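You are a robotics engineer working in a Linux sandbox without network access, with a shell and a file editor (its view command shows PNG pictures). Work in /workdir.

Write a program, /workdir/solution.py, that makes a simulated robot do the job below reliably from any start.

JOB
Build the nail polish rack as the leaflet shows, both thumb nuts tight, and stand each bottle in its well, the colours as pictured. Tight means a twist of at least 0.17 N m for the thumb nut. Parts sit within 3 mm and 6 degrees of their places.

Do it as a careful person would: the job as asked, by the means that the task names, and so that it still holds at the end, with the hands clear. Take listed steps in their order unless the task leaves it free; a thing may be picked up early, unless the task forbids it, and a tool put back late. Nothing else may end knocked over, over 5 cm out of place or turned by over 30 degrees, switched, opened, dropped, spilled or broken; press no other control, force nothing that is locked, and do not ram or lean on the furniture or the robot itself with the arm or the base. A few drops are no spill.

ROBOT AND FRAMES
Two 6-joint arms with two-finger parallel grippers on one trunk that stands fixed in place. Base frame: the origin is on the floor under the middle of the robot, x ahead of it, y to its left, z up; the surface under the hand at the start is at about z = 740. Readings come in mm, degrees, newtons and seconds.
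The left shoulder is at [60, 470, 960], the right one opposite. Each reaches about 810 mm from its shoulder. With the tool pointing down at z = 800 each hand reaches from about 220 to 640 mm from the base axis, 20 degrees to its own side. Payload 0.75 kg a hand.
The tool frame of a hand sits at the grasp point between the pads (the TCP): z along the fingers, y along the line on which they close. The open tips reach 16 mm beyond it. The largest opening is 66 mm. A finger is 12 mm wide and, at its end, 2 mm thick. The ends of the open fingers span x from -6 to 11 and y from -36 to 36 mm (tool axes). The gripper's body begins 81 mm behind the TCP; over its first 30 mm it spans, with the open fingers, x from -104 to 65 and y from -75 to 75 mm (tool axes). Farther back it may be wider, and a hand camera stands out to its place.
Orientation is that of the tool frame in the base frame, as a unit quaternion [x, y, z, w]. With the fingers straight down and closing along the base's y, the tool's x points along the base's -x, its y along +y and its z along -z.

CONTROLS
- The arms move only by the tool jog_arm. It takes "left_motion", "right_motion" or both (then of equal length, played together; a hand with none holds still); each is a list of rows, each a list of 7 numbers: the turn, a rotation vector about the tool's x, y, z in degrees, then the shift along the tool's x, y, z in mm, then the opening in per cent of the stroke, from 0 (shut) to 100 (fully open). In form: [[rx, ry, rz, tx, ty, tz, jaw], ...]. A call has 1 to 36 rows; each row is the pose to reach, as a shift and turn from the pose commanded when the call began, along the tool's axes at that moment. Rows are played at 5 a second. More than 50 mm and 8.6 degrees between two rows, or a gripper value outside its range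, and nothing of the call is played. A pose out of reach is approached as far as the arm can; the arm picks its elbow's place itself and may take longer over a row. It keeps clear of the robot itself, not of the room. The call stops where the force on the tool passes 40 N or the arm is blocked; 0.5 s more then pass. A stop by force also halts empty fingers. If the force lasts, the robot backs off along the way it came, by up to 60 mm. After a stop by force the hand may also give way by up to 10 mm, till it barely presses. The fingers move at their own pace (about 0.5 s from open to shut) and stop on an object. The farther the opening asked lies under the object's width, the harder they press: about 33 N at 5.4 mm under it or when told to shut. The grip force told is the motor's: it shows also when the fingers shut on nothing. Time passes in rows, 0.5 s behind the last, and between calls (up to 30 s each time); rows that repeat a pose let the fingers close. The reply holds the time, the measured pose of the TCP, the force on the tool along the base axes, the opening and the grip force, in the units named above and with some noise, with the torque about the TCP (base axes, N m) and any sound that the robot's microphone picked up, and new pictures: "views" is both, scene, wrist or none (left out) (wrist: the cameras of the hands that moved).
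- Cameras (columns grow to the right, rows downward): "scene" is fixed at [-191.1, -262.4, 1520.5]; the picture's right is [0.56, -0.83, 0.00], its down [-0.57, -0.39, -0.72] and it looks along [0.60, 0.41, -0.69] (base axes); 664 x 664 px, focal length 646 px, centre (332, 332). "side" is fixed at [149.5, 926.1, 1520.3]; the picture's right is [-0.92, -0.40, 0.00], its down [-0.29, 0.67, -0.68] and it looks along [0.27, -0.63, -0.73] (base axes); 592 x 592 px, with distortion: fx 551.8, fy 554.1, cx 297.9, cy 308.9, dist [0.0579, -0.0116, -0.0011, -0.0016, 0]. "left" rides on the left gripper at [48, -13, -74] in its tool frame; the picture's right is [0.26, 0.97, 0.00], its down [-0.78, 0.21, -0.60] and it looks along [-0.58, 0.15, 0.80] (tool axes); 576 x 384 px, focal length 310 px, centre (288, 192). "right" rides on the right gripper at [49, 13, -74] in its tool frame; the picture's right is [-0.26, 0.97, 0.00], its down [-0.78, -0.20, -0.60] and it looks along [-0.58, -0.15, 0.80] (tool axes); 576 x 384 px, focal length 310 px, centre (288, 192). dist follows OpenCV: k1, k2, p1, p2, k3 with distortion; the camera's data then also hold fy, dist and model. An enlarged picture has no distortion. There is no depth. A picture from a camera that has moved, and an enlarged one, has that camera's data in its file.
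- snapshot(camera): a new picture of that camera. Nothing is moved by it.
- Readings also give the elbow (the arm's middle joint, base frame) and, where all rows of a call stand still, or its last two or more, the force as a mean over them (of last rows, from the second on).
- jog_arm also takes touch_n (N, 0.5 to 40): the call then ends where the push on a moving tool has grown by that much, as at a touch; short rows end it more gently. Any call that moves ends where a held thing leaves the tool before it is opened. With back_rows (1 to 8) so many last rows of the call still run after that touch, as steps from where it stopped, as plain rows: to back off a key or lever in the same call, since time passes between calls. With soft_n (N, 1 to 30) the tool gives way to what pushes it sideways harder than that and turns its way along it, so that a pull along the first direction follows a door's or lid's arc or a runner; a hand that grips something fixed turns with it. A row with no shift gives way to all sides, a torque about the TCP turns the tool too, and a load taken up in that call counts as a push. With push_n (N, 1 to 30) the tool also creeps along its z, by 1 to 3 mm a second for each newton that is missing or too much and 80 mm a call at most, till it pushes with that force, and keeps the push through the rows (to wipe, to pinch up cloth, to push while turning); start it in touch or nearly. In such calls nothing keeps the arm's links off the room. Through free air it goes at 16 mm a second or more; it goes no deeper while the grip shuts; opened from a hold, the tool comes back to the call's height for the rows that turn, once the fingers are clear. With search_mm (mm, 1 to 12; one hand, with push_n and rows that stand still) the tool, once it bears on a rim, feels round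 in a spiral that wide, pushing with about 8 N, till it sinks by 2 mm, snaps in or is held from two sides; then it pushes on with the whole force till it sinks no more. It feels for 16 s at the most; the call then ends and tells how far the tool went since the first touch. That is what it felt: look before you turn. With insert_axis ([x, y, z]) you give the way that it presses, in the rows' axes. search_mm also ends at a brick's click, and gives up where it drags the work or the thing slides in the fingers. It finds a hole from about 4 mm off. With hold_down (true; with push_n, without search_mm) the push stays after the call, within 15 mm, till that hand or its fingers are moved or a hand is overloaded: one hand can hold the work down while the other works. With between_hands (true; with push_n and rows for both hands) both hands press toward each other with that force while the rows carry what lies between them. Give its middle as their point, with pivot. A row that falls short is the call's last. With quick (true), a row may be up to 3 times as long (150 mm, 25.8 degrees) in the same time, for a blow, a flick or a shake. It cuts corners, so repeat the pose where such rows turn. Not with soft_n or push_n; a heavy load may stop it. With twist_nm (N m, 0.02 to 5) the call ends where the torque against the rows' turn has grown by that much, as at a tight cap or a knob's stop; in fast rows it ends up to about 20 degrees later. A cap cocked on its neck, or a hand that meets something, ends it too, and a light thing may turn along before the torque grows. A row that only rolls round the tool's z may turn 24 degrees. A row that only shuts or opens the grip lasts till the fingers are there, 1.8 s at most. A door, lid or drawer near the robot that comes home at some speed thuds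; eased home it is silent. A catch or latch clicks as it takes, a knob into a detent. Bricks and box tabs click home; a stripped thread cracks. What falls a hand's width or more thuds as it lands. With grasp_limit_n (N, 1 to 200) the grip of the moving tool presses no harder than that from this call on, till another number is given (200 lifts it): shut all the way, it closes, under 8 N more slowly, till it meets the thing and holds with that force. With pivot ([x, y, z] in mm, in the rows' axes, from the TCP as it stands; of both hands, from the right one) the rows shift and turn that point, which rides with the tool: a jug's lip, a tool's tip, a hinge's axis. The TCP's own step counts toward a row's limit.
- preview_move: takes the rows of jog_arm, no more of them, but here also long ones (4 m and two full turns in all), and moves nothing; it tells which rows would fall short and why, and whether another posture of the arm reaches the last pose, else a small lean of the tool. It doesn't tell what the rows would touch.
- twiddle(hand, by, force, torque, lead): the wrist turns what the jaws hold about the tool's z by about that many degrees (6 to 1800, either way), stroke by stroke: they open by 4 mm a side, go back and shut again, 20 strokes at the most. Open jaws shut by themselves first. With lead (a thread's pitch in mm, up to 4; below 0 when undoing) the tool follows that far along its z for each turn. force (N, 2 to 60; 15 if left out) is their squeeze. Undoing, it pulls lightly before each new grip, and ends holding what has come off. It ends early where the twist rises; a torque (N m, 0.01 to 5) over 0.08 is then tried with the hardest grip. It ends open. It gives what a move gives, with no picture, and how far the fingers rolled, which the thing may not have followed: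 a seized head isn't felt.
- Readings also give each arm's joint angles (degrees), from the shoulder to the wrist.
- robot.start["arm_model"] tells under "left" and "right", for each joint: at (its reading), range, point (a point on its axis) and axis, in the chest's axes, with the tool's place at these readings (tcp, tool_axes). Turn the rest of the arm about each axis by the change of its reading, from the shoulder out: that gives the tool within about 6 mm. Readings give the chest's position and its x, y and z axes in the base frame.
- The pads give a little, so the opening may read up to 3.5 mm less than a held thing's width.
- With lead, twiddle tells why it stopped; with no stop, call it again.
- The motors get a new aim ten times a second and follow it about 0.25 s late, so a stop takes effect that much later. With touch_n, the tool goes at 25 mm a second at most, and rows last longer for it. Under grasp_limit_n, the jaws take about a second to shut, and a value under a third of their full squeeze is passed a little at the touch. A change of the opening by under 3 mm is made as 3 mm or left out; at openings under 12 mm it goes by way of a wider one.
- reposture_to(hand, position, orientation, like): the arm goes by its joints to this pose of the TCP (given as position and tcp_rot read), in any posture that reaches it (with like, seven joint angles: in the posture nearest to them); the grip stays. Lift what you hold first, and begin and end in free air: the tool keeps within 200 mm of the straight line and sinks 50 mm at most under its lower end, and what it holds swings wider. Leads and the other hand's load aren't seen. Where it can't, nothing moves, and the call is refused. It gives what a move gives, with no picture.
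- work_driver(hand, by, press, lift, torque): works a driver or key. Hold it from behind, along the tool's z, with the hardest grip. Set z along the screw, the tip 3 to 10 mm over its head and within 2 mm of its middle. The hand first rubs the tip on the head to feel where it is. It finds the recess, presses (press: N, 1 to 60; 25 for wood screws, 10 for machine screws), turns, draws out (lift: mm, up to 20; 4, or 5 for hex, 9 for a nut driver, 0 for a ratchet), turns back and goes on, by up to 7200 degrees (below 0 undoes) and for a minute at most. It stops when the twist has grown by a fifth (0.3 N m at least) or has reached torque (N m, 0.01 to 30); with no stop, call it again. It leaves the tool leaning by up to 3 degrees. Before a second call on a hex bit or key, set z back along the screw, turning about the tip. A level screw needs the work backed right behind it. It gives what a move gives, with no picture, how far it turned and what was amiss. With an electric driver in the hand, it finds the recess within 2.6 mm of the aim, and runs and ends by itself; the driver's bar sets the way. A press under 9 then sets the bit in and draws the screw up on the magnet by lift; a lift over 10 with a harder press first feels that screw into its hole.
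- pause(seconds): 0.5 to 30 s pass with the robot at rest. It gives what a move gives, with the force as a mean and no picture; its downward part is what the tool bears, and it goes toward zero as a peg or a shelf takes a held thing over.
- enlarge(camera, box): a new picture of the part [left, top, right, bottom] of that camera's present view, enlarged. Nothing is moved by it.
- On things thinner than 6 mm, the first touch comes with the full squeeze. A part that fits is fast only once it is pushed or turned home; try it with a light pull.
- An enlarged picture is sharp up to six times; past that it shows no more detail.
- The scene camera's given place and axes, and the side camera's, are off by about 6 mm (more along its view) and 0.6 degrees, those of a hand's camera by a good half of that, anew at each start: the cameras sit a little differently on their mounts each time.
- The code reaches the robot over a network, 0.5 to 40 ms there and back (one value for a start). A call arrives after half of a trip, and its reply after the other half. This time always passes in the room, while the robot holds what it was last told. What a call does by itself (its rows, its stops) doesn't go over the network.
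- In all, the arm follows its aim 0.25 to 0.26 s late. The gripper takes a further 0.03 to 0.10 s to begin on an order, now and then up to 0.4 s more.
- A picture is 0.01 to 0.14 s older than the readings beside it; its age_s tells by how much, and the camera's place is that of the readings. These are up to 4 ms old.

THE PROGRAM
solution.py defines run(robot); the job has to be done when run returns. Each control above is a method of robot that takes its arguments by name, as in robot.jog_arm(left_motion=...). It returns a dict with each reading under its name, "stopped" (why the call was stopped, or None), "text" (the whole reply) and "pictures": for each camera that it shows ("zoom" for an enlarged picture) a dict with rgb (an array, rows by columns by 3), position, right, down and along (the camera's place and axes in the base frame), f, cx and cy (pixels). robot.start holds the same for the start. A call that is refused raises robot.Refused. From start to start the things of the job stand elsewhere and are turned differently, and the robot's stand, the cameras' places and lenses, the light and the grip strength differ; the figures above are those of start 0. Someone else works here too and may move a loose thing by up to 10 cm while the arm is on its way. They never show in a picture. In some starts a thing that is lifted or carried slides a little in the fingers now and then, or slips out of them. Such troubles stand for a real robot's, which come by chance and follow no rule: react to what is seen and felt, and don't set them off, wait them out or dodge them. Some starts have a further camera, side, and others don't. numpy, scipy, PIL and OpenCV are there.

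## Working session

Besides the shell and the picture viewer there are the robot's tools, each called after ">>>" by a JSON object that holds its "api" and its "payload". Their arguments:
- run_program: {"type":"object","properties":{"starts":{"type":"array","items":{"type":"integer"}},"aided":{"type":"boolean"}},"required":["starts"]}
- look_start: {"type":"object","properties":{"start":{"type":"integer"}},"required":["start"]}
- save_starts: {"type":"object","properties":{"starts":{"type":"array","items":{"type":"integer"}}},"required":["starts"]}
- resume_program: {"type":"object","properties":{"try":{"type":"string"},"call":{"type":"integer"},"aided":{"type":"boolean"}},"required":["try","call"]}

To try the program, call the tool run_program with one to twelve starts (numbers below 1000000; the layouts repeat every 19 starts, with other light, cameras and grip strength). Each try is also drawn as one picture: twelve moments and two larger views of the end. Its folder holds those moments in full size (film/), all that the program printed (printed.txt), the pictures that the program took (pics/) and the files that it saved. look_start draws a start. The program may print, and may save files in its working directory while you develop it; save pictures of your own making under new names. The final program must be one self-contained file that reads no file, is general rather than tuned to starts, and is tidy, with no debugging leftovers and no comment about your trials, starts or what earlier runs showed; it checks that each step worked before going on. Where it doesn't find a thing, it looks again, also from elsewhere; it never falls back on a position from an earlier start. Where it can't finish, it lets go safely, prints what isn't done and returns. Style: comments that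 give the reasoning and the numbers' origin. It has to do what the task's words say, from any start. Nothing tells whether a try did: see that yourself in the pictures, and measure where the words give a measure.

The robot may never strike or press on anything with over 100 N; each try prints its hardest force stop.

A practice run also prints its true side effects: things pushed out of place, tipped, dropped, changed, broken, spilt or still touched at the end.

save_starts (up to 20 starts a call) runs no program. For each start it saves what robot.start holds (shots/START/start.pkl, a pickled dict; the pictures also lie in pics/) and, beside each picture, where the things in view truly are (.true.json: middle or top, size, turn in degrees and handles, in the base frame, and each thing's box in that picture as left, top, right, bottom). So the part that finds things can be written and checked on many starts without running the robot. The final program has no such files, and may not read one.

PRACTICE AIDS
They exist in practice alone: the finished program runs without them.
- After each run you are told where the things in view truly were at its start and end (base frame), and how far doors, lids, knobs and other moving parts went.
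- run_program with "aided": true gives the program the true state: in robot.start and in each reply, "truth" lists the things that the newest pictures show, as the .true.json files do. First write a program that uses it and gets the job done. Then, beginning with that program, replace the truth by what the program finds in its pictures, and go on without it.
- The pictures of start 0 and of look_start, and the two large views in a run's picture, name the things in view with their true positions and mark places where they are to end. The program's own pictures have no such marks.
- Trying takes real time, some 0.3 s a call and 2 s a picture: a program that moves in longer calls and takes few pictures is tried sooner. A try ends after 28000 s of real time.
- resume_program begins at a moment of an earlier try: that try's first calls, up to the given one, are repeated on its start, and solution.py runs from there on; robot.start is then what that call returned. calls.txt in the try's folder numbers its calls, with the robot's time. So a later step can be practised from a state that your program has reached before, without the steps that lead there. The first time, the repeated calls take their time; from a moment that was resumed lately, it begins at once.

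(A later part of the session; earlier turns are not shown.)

```bash
cd /workdir; cat src/80_job.py
```

```text
# ----------------------------------------------------------------- the job

# With the hand upright and above the studs an arm reaches 577 mm from its shoulder.
EASY_STRETCH, FULL_STRETCH = 545, 570
# The points of the base over which the hand has to stand upright: the studs and the holds on sides and tiers.
KEY_POINTS = np.array([(x, y, 0) for x in (-SLOT_X, 0, SLOT_X) for y in (SLOT_Y + PIN_Y, SLOT_Y + 18)])
SLIDING_ROOM = 20
# Where to aim, beside the measured place, at each new try to get a part in (mm).
PECKS = ((0, 0), (0, 0), (0, 0), (1.2, 0), (-1.2, 0), (0, 1.2), (0, -1.2))
# The stop on twist leaves the wrist's friction out, so even the last of these passes 0.17 N m.
TWISTS = (0.25, 0.24, 0.23, 0.22, 0.21, 0.2, 0.19)


def way_through(*poses):
    """Poses along straight legs through the given ones, some 25 mm apart at the base's ends."""
    way = [poses[0]]
    for A, B in itertools.pairwise(poses):
        v = gap(B, A)
        way += [nudge(A, v * k) for k in np.linspace(0, 1, round((size(v[:3]) + 2 * abs(v[5])) / 25) + 1)[1:]]
    return way


def effort(T, spare=0):
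    """What the stretching costs, in handlings of a part, if the rack is built at T."""
    far = np.array([stretch(hand, put(T, KEY_POINTS)) for hand in HANDS])
    # The kit lies by the left arm. If need be, the right one is passed the parts for its end.
    for most, passing in ((far[0].max(), 0), (far.min(0).max(), 10)):
        if most < FULL_STRETCH - spare:
            return max(0, most - EASY_STRETCH) / 12 + passing
    return math.inf


def finished(T, last):
    """The solids of a rack at T that is built as far as the parts of the shape `last`."""
    end = max(k for k, step in enumerate(STEPS) if step.shape is last) + 1
    return moved(T, BASE.solids) + [s for step in STEPS[:end] for s in moved(T @ step.seat, step.shape.solids)]


class Job(Handling):
    # ---- step 1: the base, where the left hand can work all over it

    def way_for_base(self):
        """The way to a place for the base that costs least in stretching, sliding and clearing up."""
        B, best = self.base.T, (math.inf, None)
        corners = np.array([(x, y, 0) for x in (-115, 115) for y in (-82.5, 82.5)])
        things = [self.holder, self.leaflet] + [part for part in self.loose if part.shape is not SIDE]
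        outlines = [put(thing.T, outline_balls(thing.shape)[:, :3]) for thing in things]
        outlines = [points[points[:, 2] < TABLE + 6] + 10 * Z for points in outlines]
        points, firsts = np.vstack(outlines), np.cumsum([0] + [len(points) for points in outlines[:-1]])

        def gaps(way):
            return np.minimum.reduceat(clearance(points, [s for T in way for s in moved(T, BASE.solids)]), firsts)

        def overhang(T):
            return clearance(put(T, corners), self.table).max()

        # The farther the rack is from the right arm, the more bottles have to be passed over.
        wanted, options = np.minimum(gaps([B]) - 3, SLIDING_ROOM), [(effort(B) + stretch('right', B[:3, 3]) / 80, B)]
        for x, y, angle in itertools.product(range(260, 520, 10), range(-40, 330, 10), (0, 12, -12, 25, -25)):
            T = frame((x, y, TABLE), yaw=yaw_of(B) + angle)
            if overhang(T) < max(0, overhang(B)):
                options.append((effort(T, 8) + 1 + apart(T, B) / 200 + abs(angle) / 12 + stretch('right', T[:3, 3]) / 80, T))
        for cost, T in sorted(options, key=lambda option: option[0]):
            if cost >= best[0]:
                break
            corner = frame((T[0, 3], B[1, 3], TABLE), T[:3, :3])
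            for way, detour in ((way_through(B, T), 0), (way_through(B, corner, T), 0.3)):
                hit = gaps(way) < wanted
                if not hit[:2].any() and cost + detour + hit.sum() < best[0]:
                    best = cost + detour + hit.sum(), way
        if best[1] is None:
            raise Trouble('there is no place for the base within reach')
        return best[1]

    def clear_for(self, way):
        """Moves the parts that lie in the base's way, or that the finished rack would shut in."""
        swept = [s for T in way for s in moved(T, BASE.solids)]
        for part in sorted(self.loose, key=lambda part: part.T[0, 3]):
            points = put(part.T, outline_balls(part.shape)[:, :3])
            in_way = clearance(points, swept).min() < min(SLIDING_ROOM, clearance(points, self.base.solids).min()) - 4
            rack = finished(way[-1], part.shape)
            solids = rack + self.holder.solids + self.leaflet.solids
            if in_way or all(self.best_hold(arm, part, part.T, None, solids)[1] is None for arm in self.arms):
                if not self.shift(part, swept + rack) and in_way:
                    raise Trouble(f'the {part.name} lies in the way of the base')

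    def best_pinch(self, way):
        """The arm, the hold on one of the base's end walls and the part of the way that it can slide it."""
        solids, best = self.solids(self.base), (math.inf,)
        pinches = [hold for x in (-108.2, 108.2) for y in (0, 20, -15, 45)
                   for hold in holds((x, y, BASE_TOP), (90, -90), SLIGHT + STEEP[:1], 13.5, 25)]
        for arm, hold in itertools.product(self.arms, pinches):
            strains = []
            for T in way:
                strains.append(self.strain(arm, T @ hold.tool, raised(T @ hold.tool, 45), hold.opening, solids))
                if strains[-1] == math.inf:
                    strains.pop()
                    break
            if len(strains) > 1:
                # Pulled by its leading end the base follows; pushed, it tends to swing out.
                lead = put(way[0] @ hold.tool, PAD)[:2] - way[0][:2, 3]
                cost = (100 * (len(way) - len(strains)) + max(strains) + abs(hold.tilt) / 2
                        - 20 * unit(lead) @ unit(way[-1][:2, 3] - way[0][:2, 3]))
                if cost < best[0]:
                    best = cost, arm, hold, way[:len(strains)]
        if len(best) == 1:
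            raise Trouble('the base cannot be taken hold of')
        return best[1:]

    def slide_base(self, way):
        """Slides the base by the wall beside a slot. It is too heavy to lift by one end, and it lags
        and turns in the fingers, so the camera steers it."""
        arm, hold, way = self.best_pinch(way)
        arm.jaw = hold.opening
        self.go(arm, raised(self.base.T @ hold.tool, 45))
        self.see_rack_or_fail(arm.shot())
        tool = self.base.T @ hold.tool @ frame(-2.5 * X)  # the blades lie beside the wrist's axis
        arm.glide(raised(tool, 16), 12)
        arm.settle(raised(tool, 16), PAD, 1.0, 1.5)
        arm.glide(tool, 6)
        arm.set_jaw(0)
        if abs(arm.opening - hold.width) > 2.5:
            raise Trouble('the fingers have missed the wall of the base')
        self.touched, wall = True, inv(arm.pose) @ self.base.T
        for arm_ in self.arms:
            arm_.practised = False
        pad = put(inv(wall), PAD)
        for ahead in way[2:-1:2] + way[-1:] * 2:
            lag = np.clip(wrap(yaw_of(arm.pose @ wall) - yaw_of(self.base.T)), -10, 10)
            ahead = ahead @ frame(pad, yaw=lag) @ frame(-pad)
            lead = 3 * unit(put(ahead, pad) - put(arm.pose, PAD)) * (1, 1, 0)
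            arm.glide(nudge(ahead @ inv(wall), np.r_[lead, 0, 0, 0]), 6, hold=3, free=False)
            guess = upright(arm.pose @ wall @ frame(pad, yaw=-lag) @ frame(-pad), TABLE)
            shot = arm.shot()
            starts = [guess @ frame(pad, yaw=angle) @ frame(-pad) for angle in (0, 4, -4, 9, -9)]
            found = max((fit(shot, BASE, T, (4, 4, 0.5, 0.3, 0.3, 4), self.solids(self.base), 5) for T in starts),
                        key=lambda found: found.count)
            self.move_rack(upright(found.T, TABLE) if found.good(0.6, 20) else guess)
            print('slide', gap(way[-1], self.base.T)[[0, 1, 5]], (put(self.base.T, pad) - put(arm.pose, PAD)), lag, found.share, found.count, arm.opening, arm.reading('contact_force'))
            if size(put(way[-1], pad) - put(self.base.T, pad)) < 6 and abs(gap(way[-1], self.base.T)[5]) < 3 or not found.good(0.6, 20):
                break
        arm.relax()
        arm.set_jaw(hold.opening)
        arm.glide(raised(arm.pose, 45), 10, hold=0, free=False)
        shot = self.look(arm, self.base.T[:3, 3], 960)
        self.base.lost = not (shot and self.see_rack(shot, 20, LOOSE))

    def place_base(self):
        for _ in range(5):
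            self.find_lost()
            way = [self.base.T] if effort(self.base.T) < 10 else self.way_for_base()
            self.clear_for(way)
            if len(way) == 1:
                return
            self.slide_base(way)
        raise Trouble('the base does not come within reach')

    # ---- steps 2 to 8: one part after the other

    def see_rack_or_fail(self, shot):
        if not (self.see_rack(shot) or self.see_rack(shot, 20, LOOSE)):
            self.base.lost = True
            raise Trouble('the rack is not where it was')

    def fetch(self, step):
        """Returns the arm that holds the part for a step, in a way that lets it put the part in."""
        for tries in range(5):
            self.find_lost()
            target, most = self.base.T @ step.seat, MOST_TILT[step.shape]
            for arm in self.arms:
                if arm.load:
                    tool = inv(arm.grip)
                    if (arm.load.name == step.name and -tool[2, 2] > math.cos(math.radians(most + 8))
                            and self.best_drop(arm, arm.load, tool, arm.width, target, self.solids())[0] < math.inf):
                        return arm
                    self.put_aside(arm)
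            parts = [part for part in self.loose if part.name == step.name]
            options = [(*self.best_hold(arm, part, part.T, target, self.solids(part), most), arm, part)
                       for part in parts for arm in self.arms]
            cost, hold, arm, part = min(options, key=lambda option: option[0])
            # Passing a part on is worth it where that saves 25 degrees of tilt, or as much other strain.
            if cost > 50 and (hold is None or tries == 0) and self.bring_nearer(parts, target, cost - 25):
                continue
            if hold is None:
                self.make_room(parts)
                continue
            if not arm.practised:
                self.study_rack(arm)
            self.pick(arm, part, hold)
            return arm
        raise Trouble(f'the {step.name} cannot be got into a hand')

    def bring_nearer(self, parts, target, limit):
        """Stands one of the parts where an arm can take it to the target."""
        return any(self.shift(part, onward=(taker, target), limit=limit)
                   for taker in sorted(self.arms, key=lambda arm: stretch(arm.hand, target[:3, 3]))
                   for part in sorted(parts, key=lambda part: stretch(taker.hand, part.T[:3, 3])))

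    def make_room(self, parts):
        """Takes away a neighbour that keeps the hands from one of the parts."""
        for part in parts:
            for other in sorted(self.loose, key=lambda other: apart(other.T, part.T))[1:4]:
                solids, room = self.solids(part, other), [post(*part.T[:2, 3], 130, TABLE, TABLE + 12)]
                if any(self.best_hold(arm, part, part.T, None, solids)[1] for arm in self.arms) and self.shift(other, room):
                    return
        raise Trouble(f'the {parts[0].name} is out of reach')

    def height_in_hand(self, arm, seat):
        """How far the load's highest end is above its seat."""
        ends = {TIER: [(-SLOT_X, 0, 0), (SLOT_X, 0, 0)], SIDE: [(0, -44, 0), (0, 44, 0)]}.get(arm.load.shape, [(0, 0, 0)])
        return put(inv(self.base.T @ seat) @ arm.pose @ arm.grip, ends)[:, 2].max()

    def enter_straight(self, arm, S, rise):
        """Hovers over the place, trims the aim there, and lowers the load over the pins or into the hole."""
        foot, is_tier = arm.grip[:3, 3], arm.load.shape is TIER
        touching = raised(S @ inv(arm.grip), rise)
        arm.glide(raised(touching, 4), 6)
        arm.settle(touching, foot, 0.45, 0.2 if is_tier else 4, hover=4)
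        arm.land(foot, S[2, 3] + rise - 6.5, rock=1.2 * is_tier)

    def enter_by_corner(self, arm, S, rise):
        """A side fits its slot with 0.5 mm to spare. Tipped, its lowest corner finds the slot from
        2 mm off; it is then drawn into the slot's corner and righted there."""
        sx, sy = np.sign(put(inv(S), SHOULDER[arm.hand])[:2])
        corner = np.array([6 * sx, 48 * sy, 0])

        def tool(inside_x, inside_y, height, along, across):
            place = (sx * (6.4 - inside_x), sy * (48.4 - inside_y), rise + height)
            return S @ frame(place, turn(0, -sy * along) @ turn(1, sx * across)) @ frame(-corner) @ inv(arm.grip)

        arm.glide(tool(2.2, 3, 5, 4, 6), 8)
        arm.settle(tool(2.2, 3, 5, 4, 6), put(arm.grip, corner), 0.8, 0.5)
        for pose in ((2.2, 3, -5, 4, 6), (-1.2, -1.2, -6, 4, 6), (-0.3, -1.2, -7, 4, 0), (0, -0.8, -9, 0, 0)):
            arm.glide(tool(*pose), 3, hold=1, free=False)

    def insert(self, arm, step):
        """Gets the load into its seat, or a nut onto its stud, and leaves the fingers shut on it."""
        part = arm.load
        # How far above its seat the part first touches the rack.
        rise = {SIDE: BASE_TOP - SLOT_FLOOR, BOTTLE: WELL_DEPTH, NUT: STUD_TOP - STEP_HIGH - TIER_TOP,
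                TIER: PIN_TOP - STEP_LOW if step.seat is LOWER_TIER else STUD_TOP - STEP_HIGH}[part.shape]
        seat = inv(self.base.T) @ self.best_drop(arm, part, inv(arm.grip), arm.width, self.base.T @ step.seat,
                                                 self.solids())[1]
        # The lower tier passes the sides' upper steps with 2 mm to spare, so it comes from the front.
        aside = frame((0, -8 * (step.seat is LOWER_TIER), rise + 25))
        for peck in PECKS:
            self.go(arm, self.base.T @ aside @ seat @ inv(arm.grip))
            shot = arm.shot()
            self.measure_grip(shot)
            self.see_rack_or_fail(shot)
            S = self.base.T @ frame((*peck, 0)) @ seat
            self.touched = True
            (self.enter_by_corner if part.shape is SIDE else self.enter_straight)(arm, S, rise)
            self.measure_grip(arm.shot())
            print('entered', part.name, gap(arm.pose @ arm.grip, self.base.T @ seat), round(self.height_in_hand(arm, seat) - rise, 1), arm.reading('contact_force'))
            if self.height_in_hand(arm, seat) < rise - 2:
                if part.shape is NUT:
                    return seat
                arm.glide(raised(S @ inv(arm.grip), -6), 4, free=False)
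                print('home', round(self.height_in_hand(arm, seat), 1), arm.reading('contact_force'))
                if self.height_in_hand(arm, seat) < 3:
                    return seat
            arm.glide(raised(arm.pose, rise + 10 - put(inv(S) @ arm.pose, arm.grip[:3, 3])[2]), 4, free=False)
        self.put_aside(arm)
        raise Trouble(f'the {part.name} does not go in')

    def tighten(self, arm, nut):
        """Spins a nut down in strokes, then turns it slowly till the twist is reached."""
        def regrip():
            arm.set_jaw(34)
            arm.roll(-150 - arm.rolled, 23)
            arm.sync()
            # The fingertips, 16 mm beyond the TCP, stay 4 mm over the tier.
            arm.settle(frame(nut.T[:3, 3] + 20 * Z, down(yaw_of(arm.pose) + 180)), PAD, 0.8, 5)
            arm.set_jaw(0)
            if abs(arm.opening - 23.7) > 2:
                raise Trouble('the fingers have missed the nut')

        def meets(angle, step, twist):
            stopped = arm.roll(angle, step, twist_nm=twist)
            if stopped and 'torque' not in stopped:
                raise Trouble(f'the {arm.hand} arm was stopped: {stopped}')
            print('stroke', twist, round(arm.rolled), arm.reading('ft_torque'), bool(stopped))
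            return bool(stopped)

        twists = list(TWISTS)
        for _ in range(14):  # 6 mm of thread with a pitch of 1 mm take 7 or 8 strokes
            regrip()
            if meets(300, 18, 0.08):
                regrip()
                if meets(70, 2, twists[0]):
                    break
                twists = twists[1:] or twists
        else:
            raise Trouble('the nut does not get tight')
        arm.relax()
        arm.set_jaw(38)
        arm.glide(self.lifted(arm, arm.pose, nut.T[2, 3] + 55), 10, hold=3, free=False)

    def misfit(self, shots, part):
        """How far (mm) a built part is seen from its seat, or None if the pictures don't show the seat."""
        others = self.in_the_way(part)
        views = best_views(shots, part.shape, part.T, others)
        fits = [fit(view, part.shape, part.T, (1.5, 1.5, 3, 1.5, 1.5, 1.5), others, 5) for view in views]
        print('misfit', part.name, [(round(f.share, 2), f.count, gap(f.T, part.T)) for f in fits])
        if not fits:
            return None
        return min(size(gap(f.T, part.T)[:3]) if f.good(0.5, 15) else math.inf for f in fits)

    def do(self, step):
        part = next((part for part in self.built if size((part.seat - step.seat)[:3, 3]) < 1), None)
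        if part is None:
            arm = self.fetch(step)
            part, seat = arm.load, self.insert(arm, step)
            if part.shape is NUT:
                arm.roll(150 - arm.rolled, 14)
                arm.load = arm.grip = None
            else:
                self.let_go(arm)
            part.seat, part.T = seat, self.base.T @ seat
        else:
            arm = self.left
        if part.shape is NUT:
            self.tighten(arm, part)
        shot = arm.shot()
        self.see_rack(shot)
        self.misfit([shot], part)

    def attempt(self, action, *arguments):
        for _ in range(6):
            try:
                return action(*arguments)
            except Trouble as trouble:
                print(f'{self.last["time"]:.0f} s: {trouble}')
                with contextlib.suppress(Trouble):
                    self.get_clear()
        raise Trouble('too many tries')

    def build(self):
        self.attempt(self.survey)
        self.attempt(self.place_base)
        for step in STEPS:
            self.attempt(self.do, step)
        for arm in self.arms:
            self.park(arm)
```

```bash
cd /workdir; for f in rec state full lib plan sub; do echo "#### $f"; cat dev/$f.py; done; cat dev/l.sh
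```

```text
#### rec

# ---- dev harness
import pickle,time,traceback
class Rec:
    def __init__(s,robot): s.r=robot;s.start=robot.start;s.Refused=robot.Refused;s.log=[];s.add('start',{},robot.start)
    def add(s,n,a,r):
        d={k:v for k,v in r.items() if k!='pictures'};d['pics']={c:{k:v for k,v in p.items() if k!='rgb'} for c,p in r.get('pictures',{}).items()};s.log.append((n,a,d,None))
    def __getattr__(s,n):
        def f(**a):
            r=getattr(s.r,n)(**a);s.add(n,a,r);return r
        return f
def run(robot):
    np.set_printoptions(suppress=True,linewidth=200,precision=1)
    r=Rec(robot);t=time.time()
    with open('log.txt','w',buffering=1) as f,contextlib.redirect_stdout(f):
        try: main(r)
        except Exception: print(traceback.format_exc()[-1200:])
    pickle.dump(r.log,open('log.pkl','wb'));L=open('log.txt').read().splitlines()
    print(*[l[:120] for l in L if ' s: ' in l][:8],L[-1][:150],sep='\n');print('real',round(time.time()-t))
#### state

SHAPES=[BASE,SIDE,TIER,NUT,BOTTLE,HOLDER,LEAFLET]
import io
def save_state(w,name):
    n=len(w.robot.log)-1+getattr(w,'call0',0)
    class P(pickle.Pickler):
        def persistent_id(s,o):
            if o is w: return('job',)
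            if isinstance(o,Shape): return('shape',SHAPES.index(o))
            if isinstance(o,Thing): return('thing',w.things.index(o))
            if isinstance(o,Arm): return('arm',w.arms.index(o))
    f=open(name+'.pkl','wb');pickle.dump(n,f)
    P(f).dump(({k:v for k,v in w.__dict__.items() if k not in('robot','last')},[a.__dict__ for a in w.arms],[t.__dict__ for t in w.things]));f.close()
    return n
def load_state(cls,robot,f,live=True):
    if live: robot.start=robot.pause(seconds=.5)
    robot.start['pictures']={h:dict(position=(0,0,0),right=X,down=Y,along=Z) for h in HANDS}
    w=cls(robot);arms,things=w.arms,w.things
    class U(pickle.Unpickler):
        def persistent_load(s,p): return w if p[0]=='job' else {'shape':SHAPES,'thing':things,'arm':arms}[p[0]][p[1]]
    f=open('/workdir/runs/'+f+'.pkl','rb');n=pickle.load(f);d,a,t=U(f).load();w.__dict__.update(d);w.call0=n
    for o,x in zip(arms+things,a+t): o.__dict__.update(x)
    return w
#### full

class Dev(Job):
    def say(s,*a): print(f"[{len(s.robot.log)-1+getattr(s,'call0',0)}c {s.last['time']:.0f}s]",*a)
    def attempt(s,action,*a):
        k=next((i for i,st in enumerate(STEPS) if a and st is a[0]),action.__name__)
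        save_state(s,f's_{k}');s.say('====',k,a[0].name if a else '')
        r=Job.attempt(s,action,*a)
        if k=='survey': s.say('lost',[t.name for t in s.things if t.lost],*[a.offsets for a in s.arms])
        return r
    def call(s,name,**a):
        r=Job.call(s,name,**a)
        if name=='snapshot':
            s.npic=getattr(s,'npic',0)+1
            if s.sightings and a['camera'] in HANDS:
                arm=s.arms[HANDS.index(a['camera'])]
                pickle.dump(dict(call=len(s.robot.log)-1+getattr(s,'call0',0),hand=arm.hand,tool=arm.pose,mount=arm.mount,opening=arm.opening,load=s.things.index(arm.load) if arm.load else None,grip=arm.grip,
                  things=[(t.name,SHAPES.index(t.shape),t.T,t.lost,t.seat) for t in s.things],truth=r.get('truth'),by=[f.name for f in traceback.extract_stack()[-5:-2]]),open('shots.pkl','ab'))
        if r.get('sounds') or 'thud' in r.get('text',''): s.say('SOUND',r['text'][-200:])
        return r
    def pick(s,arm,part,hold): s.say('pick',arm.hand,part.name,hold.tilt,part.T[:2,3]);Job.pick(s,arm,part,hold)
    def put_down(s,arm,place): s.say('put_down',arm.hand,place[:2,3]);Job.put_down(s,arm,place)
    def slide_base(s,way): s.say('slide_base',s.base.T[:2,3],round(yaw_of(s.base.T)),'->',way[-1][:2,3],round(yaw_of(way[-1])));Job.slide_base(s,way);s.say('slid',s.base.T[:2,3],round(yaw_of(s.base.T)),s.base.lost)
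    def measure_grip(s,shot):
        g=shot.arm.grip;f=Job.measure_grip(s,shot);print('   grip',round(f.share,2),f.count,gap(f.T,g));return f
    def find_lost(s):
        l=[t.name for t in s.things if t.lost]
        if l: s.say('find_lost',l)
        Job.find_lost(s)
def main(robot):
    w=Dev(robot);w.build();w.say('END')
#### lib
import glob,pickle,json,sys,os
from PIL import Image
for f in sorted(glob.glob('/workdir/src/*.py')): exec(compile(open(f).read(),f,'exec'))
np.set_printoptions(suppress=True,linewidth=220,precision=2)
def rd(run): return pickle.load(open(f'/workdir/runs/{run}/log.pkl','rb'))
def readT(d,h): return frame(d[h+'_position'],Rotation.from_quat(d[h+'_tcp_rot']).as_matrix())
def camT(c):
    u,_,vt=np.linalg.svd(np.array([c['right'],c['down'],c['along']]).T);return frame(c['position'],u@vt)
def pic(f):
    j=json.load(open(f[:-4]+'.json'));j['rgb']=np.array(Image.open(f).convert('RGB'));return j
def draw(shot,items,z=1.5,gamma=.75,mask=True):
    im=((shot.rgb/255.)**gamma*255).astype(np.uint8)
    if mask: im[...,2][shot.free==0]=110
    im=cv2.resize(im,None,fx=z,fy=z,interpolation=cv2.INTER_CUBIC)
    for it in items:
        E=shot.visible(*it)
        if len(E)==0: continue
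        uv,n,o,s=shot.find_edges(E,2)
        for p,ok in zip(uv,(abs(o)<1)&(s>3.5)):
            cv2.circle(im,tuple(int(a) for a in np.round(((p+.5)*z-.5)*8)),7,(0,255,0) if ok else (255,0,0),-1,cv2.LINE_AA,3)
    return im
def mont(ims,cols=2,out='/tmp/m.png'):
    w=max(i.shape[1] for i in ims);h=max(i.shape[0] for i in ims);W=np.zeros((h*((len(ims)+cols-1)//cols),w*cols,3),np.uint8)
    for k,i in enumerate(ims): W[k//cols*h:k//cols*h+i.shape[0],k%cols*w:k%cols*w+i.shape[1]]=i
    Image.fromarray(W).save(out)
def shots_of(run,state,cam='left'):
    n,arms,th,rest=pickle.load(open('/workdir/runs/'+state,'rb'));A=arms[HANDS.index(cam)]
    log=rd(run);files=sorted(glob.glob(f'/workdir/runs/{run}/pics/*_{cam}.png'));out=[]
    ent=[];last=None
    for nme,a,d,_ in log:
        if cam+'_position' in d: last=d
        if nme=='snapshot' and a['camera']==cam: ent.append(last)
    for f,d in zip(files[-len(ent):],ent):
        arm=Arm.__new__(Arm);arm.hand=cam;arm.offsets=A['offsets'];arm.mount=A['mount'];arm.job=type('J',(),{'last':d})
        s=arm.shot(pic(f));s.file=f;out.append(s)
    return out,th
def survey(run,cal=True):
    D=pickle.load(open(f'/workdir/runs/{run}/survey.pkl','rb'));out=[]
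    for d in D['data']:
        off,m,g=D['arms'][d['hand']];tool=tool_at(d['hand'],d['joints']+off*cal)
        s=Shot(d['pic'],tool@(m if cal else g));s.tool=tool;s.tag=d['tag'];s.hand=d['hand'];s.truth=d['truth']
        for h in finger_hulls(d['opening']): s.cover(put(tool,h),2)
        out.append(s)
    return out,D
SHAPES=[BASE,SIDE,TIER,NUT,BOTTLE,HOLDER,LEAFLET]
def shots(run):
    run=glob.glob(f'/workdir/runs/{run}*')[0];f=open(run+'/shots.pkl','rb');out={}
    while 1:
        try: d=pickle.load(f)
        except EOFError: break
        out[d['call']]=d
    log=pickle.load(open(run+'/log.pkl','rb'));files=sorted(glob.glob(run+'/pics/*.png'))
    for h in HANDS:
        fs=[x for x in files if x.endswith(h+'.png')];ds=[d for d in out.values() if d['hand']==h]
        for d,x in zip(ds[::-1],fs[::-1]): d['file']=x
    return out
def world(d):
    "a Job as it was at this picture, and the shot"
    st=pickle.load(open('/workdir/shots/0/start.pkl','rb'));j=Job(type('R',(),{'start':st}))
    for t,(n,s,T,lost,seat) in zip(j.things,d['things']): t.T,t.lost,t.seat=T,lost,seat
    arm=j.arms[HANDS.index(d['hand'])];arm.__class__=type('A',(Arm,),{'pose':d['tool'],'opening':d['opening'],'joints':joints_for(arm.hand,d['tool'])})
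    arm.mount=d['mount'];arm.grip=d['grip'];arm.load=None if d['load'] is None else j.things[d['load']]
    return j,arm,arm.shot(pic(d['file']))
import re
def state(run,name,call=None):
    import traceback
    exec(open('/workdir/dev/state.py').read(),globals())
    run=os.path.basename(glob.glob(f'/workdir/runs/{run}*')[0]);st=pickle.load(open('/workdir/shots/0/start.pkl','rb'))
    j=load_state(Job,type('R',(),{'start':st}),f'{run}/{name}',False);j.log=rd(run);j.at=lambda c:setattr(j,'last',next(e[2] for e in j.log[c::-1] if 'left_position' in e[2]));j.at(j.call0 if call is None else call);return j
def scatter(p,xl,yl,title='',W=290,H=190,gy=.5):
    im=np.full((H,W,3),255,np.uint8);P=lambda x,y:(int((x-xl[0])/(xl[1]-xl[0])*W),int(H-(y-yl[0])/(yl[1]-yl[0])*H))
    for y in np.arange(math.ceil(yl[0]/gy)*gy,yl[1],gy): cv2.line(im,P(xl[0],y),P(xl[1],y),(120,)*3 if abs(y)<1e-6 else (225,)*3)
    for x,y,c in p: cv2.circle(im,P(x,y),2,[(0,0,255),(255,0,0),(0,160,0),(0,0,0)][int(c)],-1)
    cv2.putText(im,f'{title} x{xl} y{yl}',(2,11),0,.36,(0,0,0));im[-1]=0;im[:,-1]=0;return im
#### plan
# kinematic dry run of the planners on the true layouts
exec(open('/workdir/dev/lib.py').read());sys.path.insert(0,'/workdir/dev');from lay import truth
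import time
EDGE={4:222,12:222};LEAF={3:(735,128,-3),4:(707,122,-10),7:(718,-40,1.5),8:(756,124,4),12:(623,58,1.5),14:(741,60,-10)}
class Dry(Job):
    def __init__(s,L,rng=None):
        st=pickle.load(open('/workdir/shots/0/start.pkl','rb'));Job.__init__(s,type('R',(),{'start':st}));s.log=[];tr=truth(L)
        for t in tr:
            n={'rack base':'base','stepped rack side':'side','rack tier':'tier'}.get(t['name'],t['name'].replace('nail polish','bottle'))
            next(x for x in s.things if x.name==n and x.lost).found(frame((*t['centre'][:2],t['foot_top_z'][0]),yaw=t['yaw']))
        sd=s.parts[:2];s.holder.found(frame((*((sd[0].T+sd[1].T)/2)[:2,3],740),sd[0].T[:3,:3]))
        pts=np.vstack([put(t.T,outline_balls(t.shape)[:,:3]) for t in s.things if not t.lost])
        s.table=moved(frame((EDGE.get(L,min(262,pts[:,0].min()-5)),50,740)),[block(0,900,-650,720,-1e3,1e3)])
        x,y,a=LEAF.get(L,(pts[abs(pts[:,1]-50)<230,0].max()+35,50,0));s.leaflet.found(frame((x,y,740),yaw=a))
        for a in s.arms: a.practised=True
        s.B0=s.base.T
    def pick(s,arm,part,hold): arm.load,arm.grip,arm.width=part,inv(hold.tool),hold.width;s.log.append(f'{arm.hand[0].upper()}{part.name[:3]}{hold.tilt or ""}')
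    def put_down(s,arm,place): arm.load.T=s.best_drop(arm,arm.load,inv(arm.grip),arm.width,place,s.solids())[1];arm.load=arm.grip=None;s.log[-1]+=f'>({place[0,3]:.0f},{place[1,3]:.0f})'
    def slide_base(s,goal):
        arm,hold,g=s.best_pinch(goal);g=g[-1];s.log.append(f'SLIDE{arm.hand[0]}{hold.tilt}({g[0,3]:.0f},{g[1,3]:.0f},{wrap(yaw_of(g)-yaw_of(s.base.T)):.0f};{apart(g,s.base.T):.0f})');s.move_rack(g)
    def do(s,step):
        arm=s.fetch(step);p=arm.load;p.seat=step.seat;p.T=s.base.T@p.seat;arm.load=arm.grip=None
    def find_lost(s): pass
if __name__=='__main__':
  for L in map(int,sys.argv[1:]):
    t=time.time();j=Dry(L)
    try:
        j.place_base()
        for st in STEPS: j.do(st)
    except Trouble as e: j.log.append('FAIL '+str(e))
    print(L,f'{time.time()-t:.0f}s',round(stretch('left',put(j.base.T,KEY_POINTS)).max()),round(effort(j.base.T),1),len(j.log),*j.log,flush=True)
#### sub
def sub(p,*pairs):
    p='/workdir/src/'+p;s=open(p).read()
    for a,b in pairs:
        assert s.count(a)==1,(p,a,s.count(a));s=s.replace(a,b)
    open(p,'w').write(s)
def cut(p,a,b,new):
    p='/workdir/src/'+p;s=open(p).read();assert s.count(a)==1,(a,s.count(a));i=s.index(a);j=s.index(b,i+1) if b else len(s)
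    open(p,'w').write(s[:i]+new+s[j:])
#!/bin/bash
# l.sh run [from-pattern [to-pattern]]
sed -n "/${2:-.}/,/${3:-^XXX}/p" /workdir/runs/$1*/log.txt | sed 's/array//g; s/np.float64//g; s/  */ /g; s/\[ /[/g' | grep -v 'stroke 0.08 1[45]. .*False' | cut -c1-${W:-130}
```

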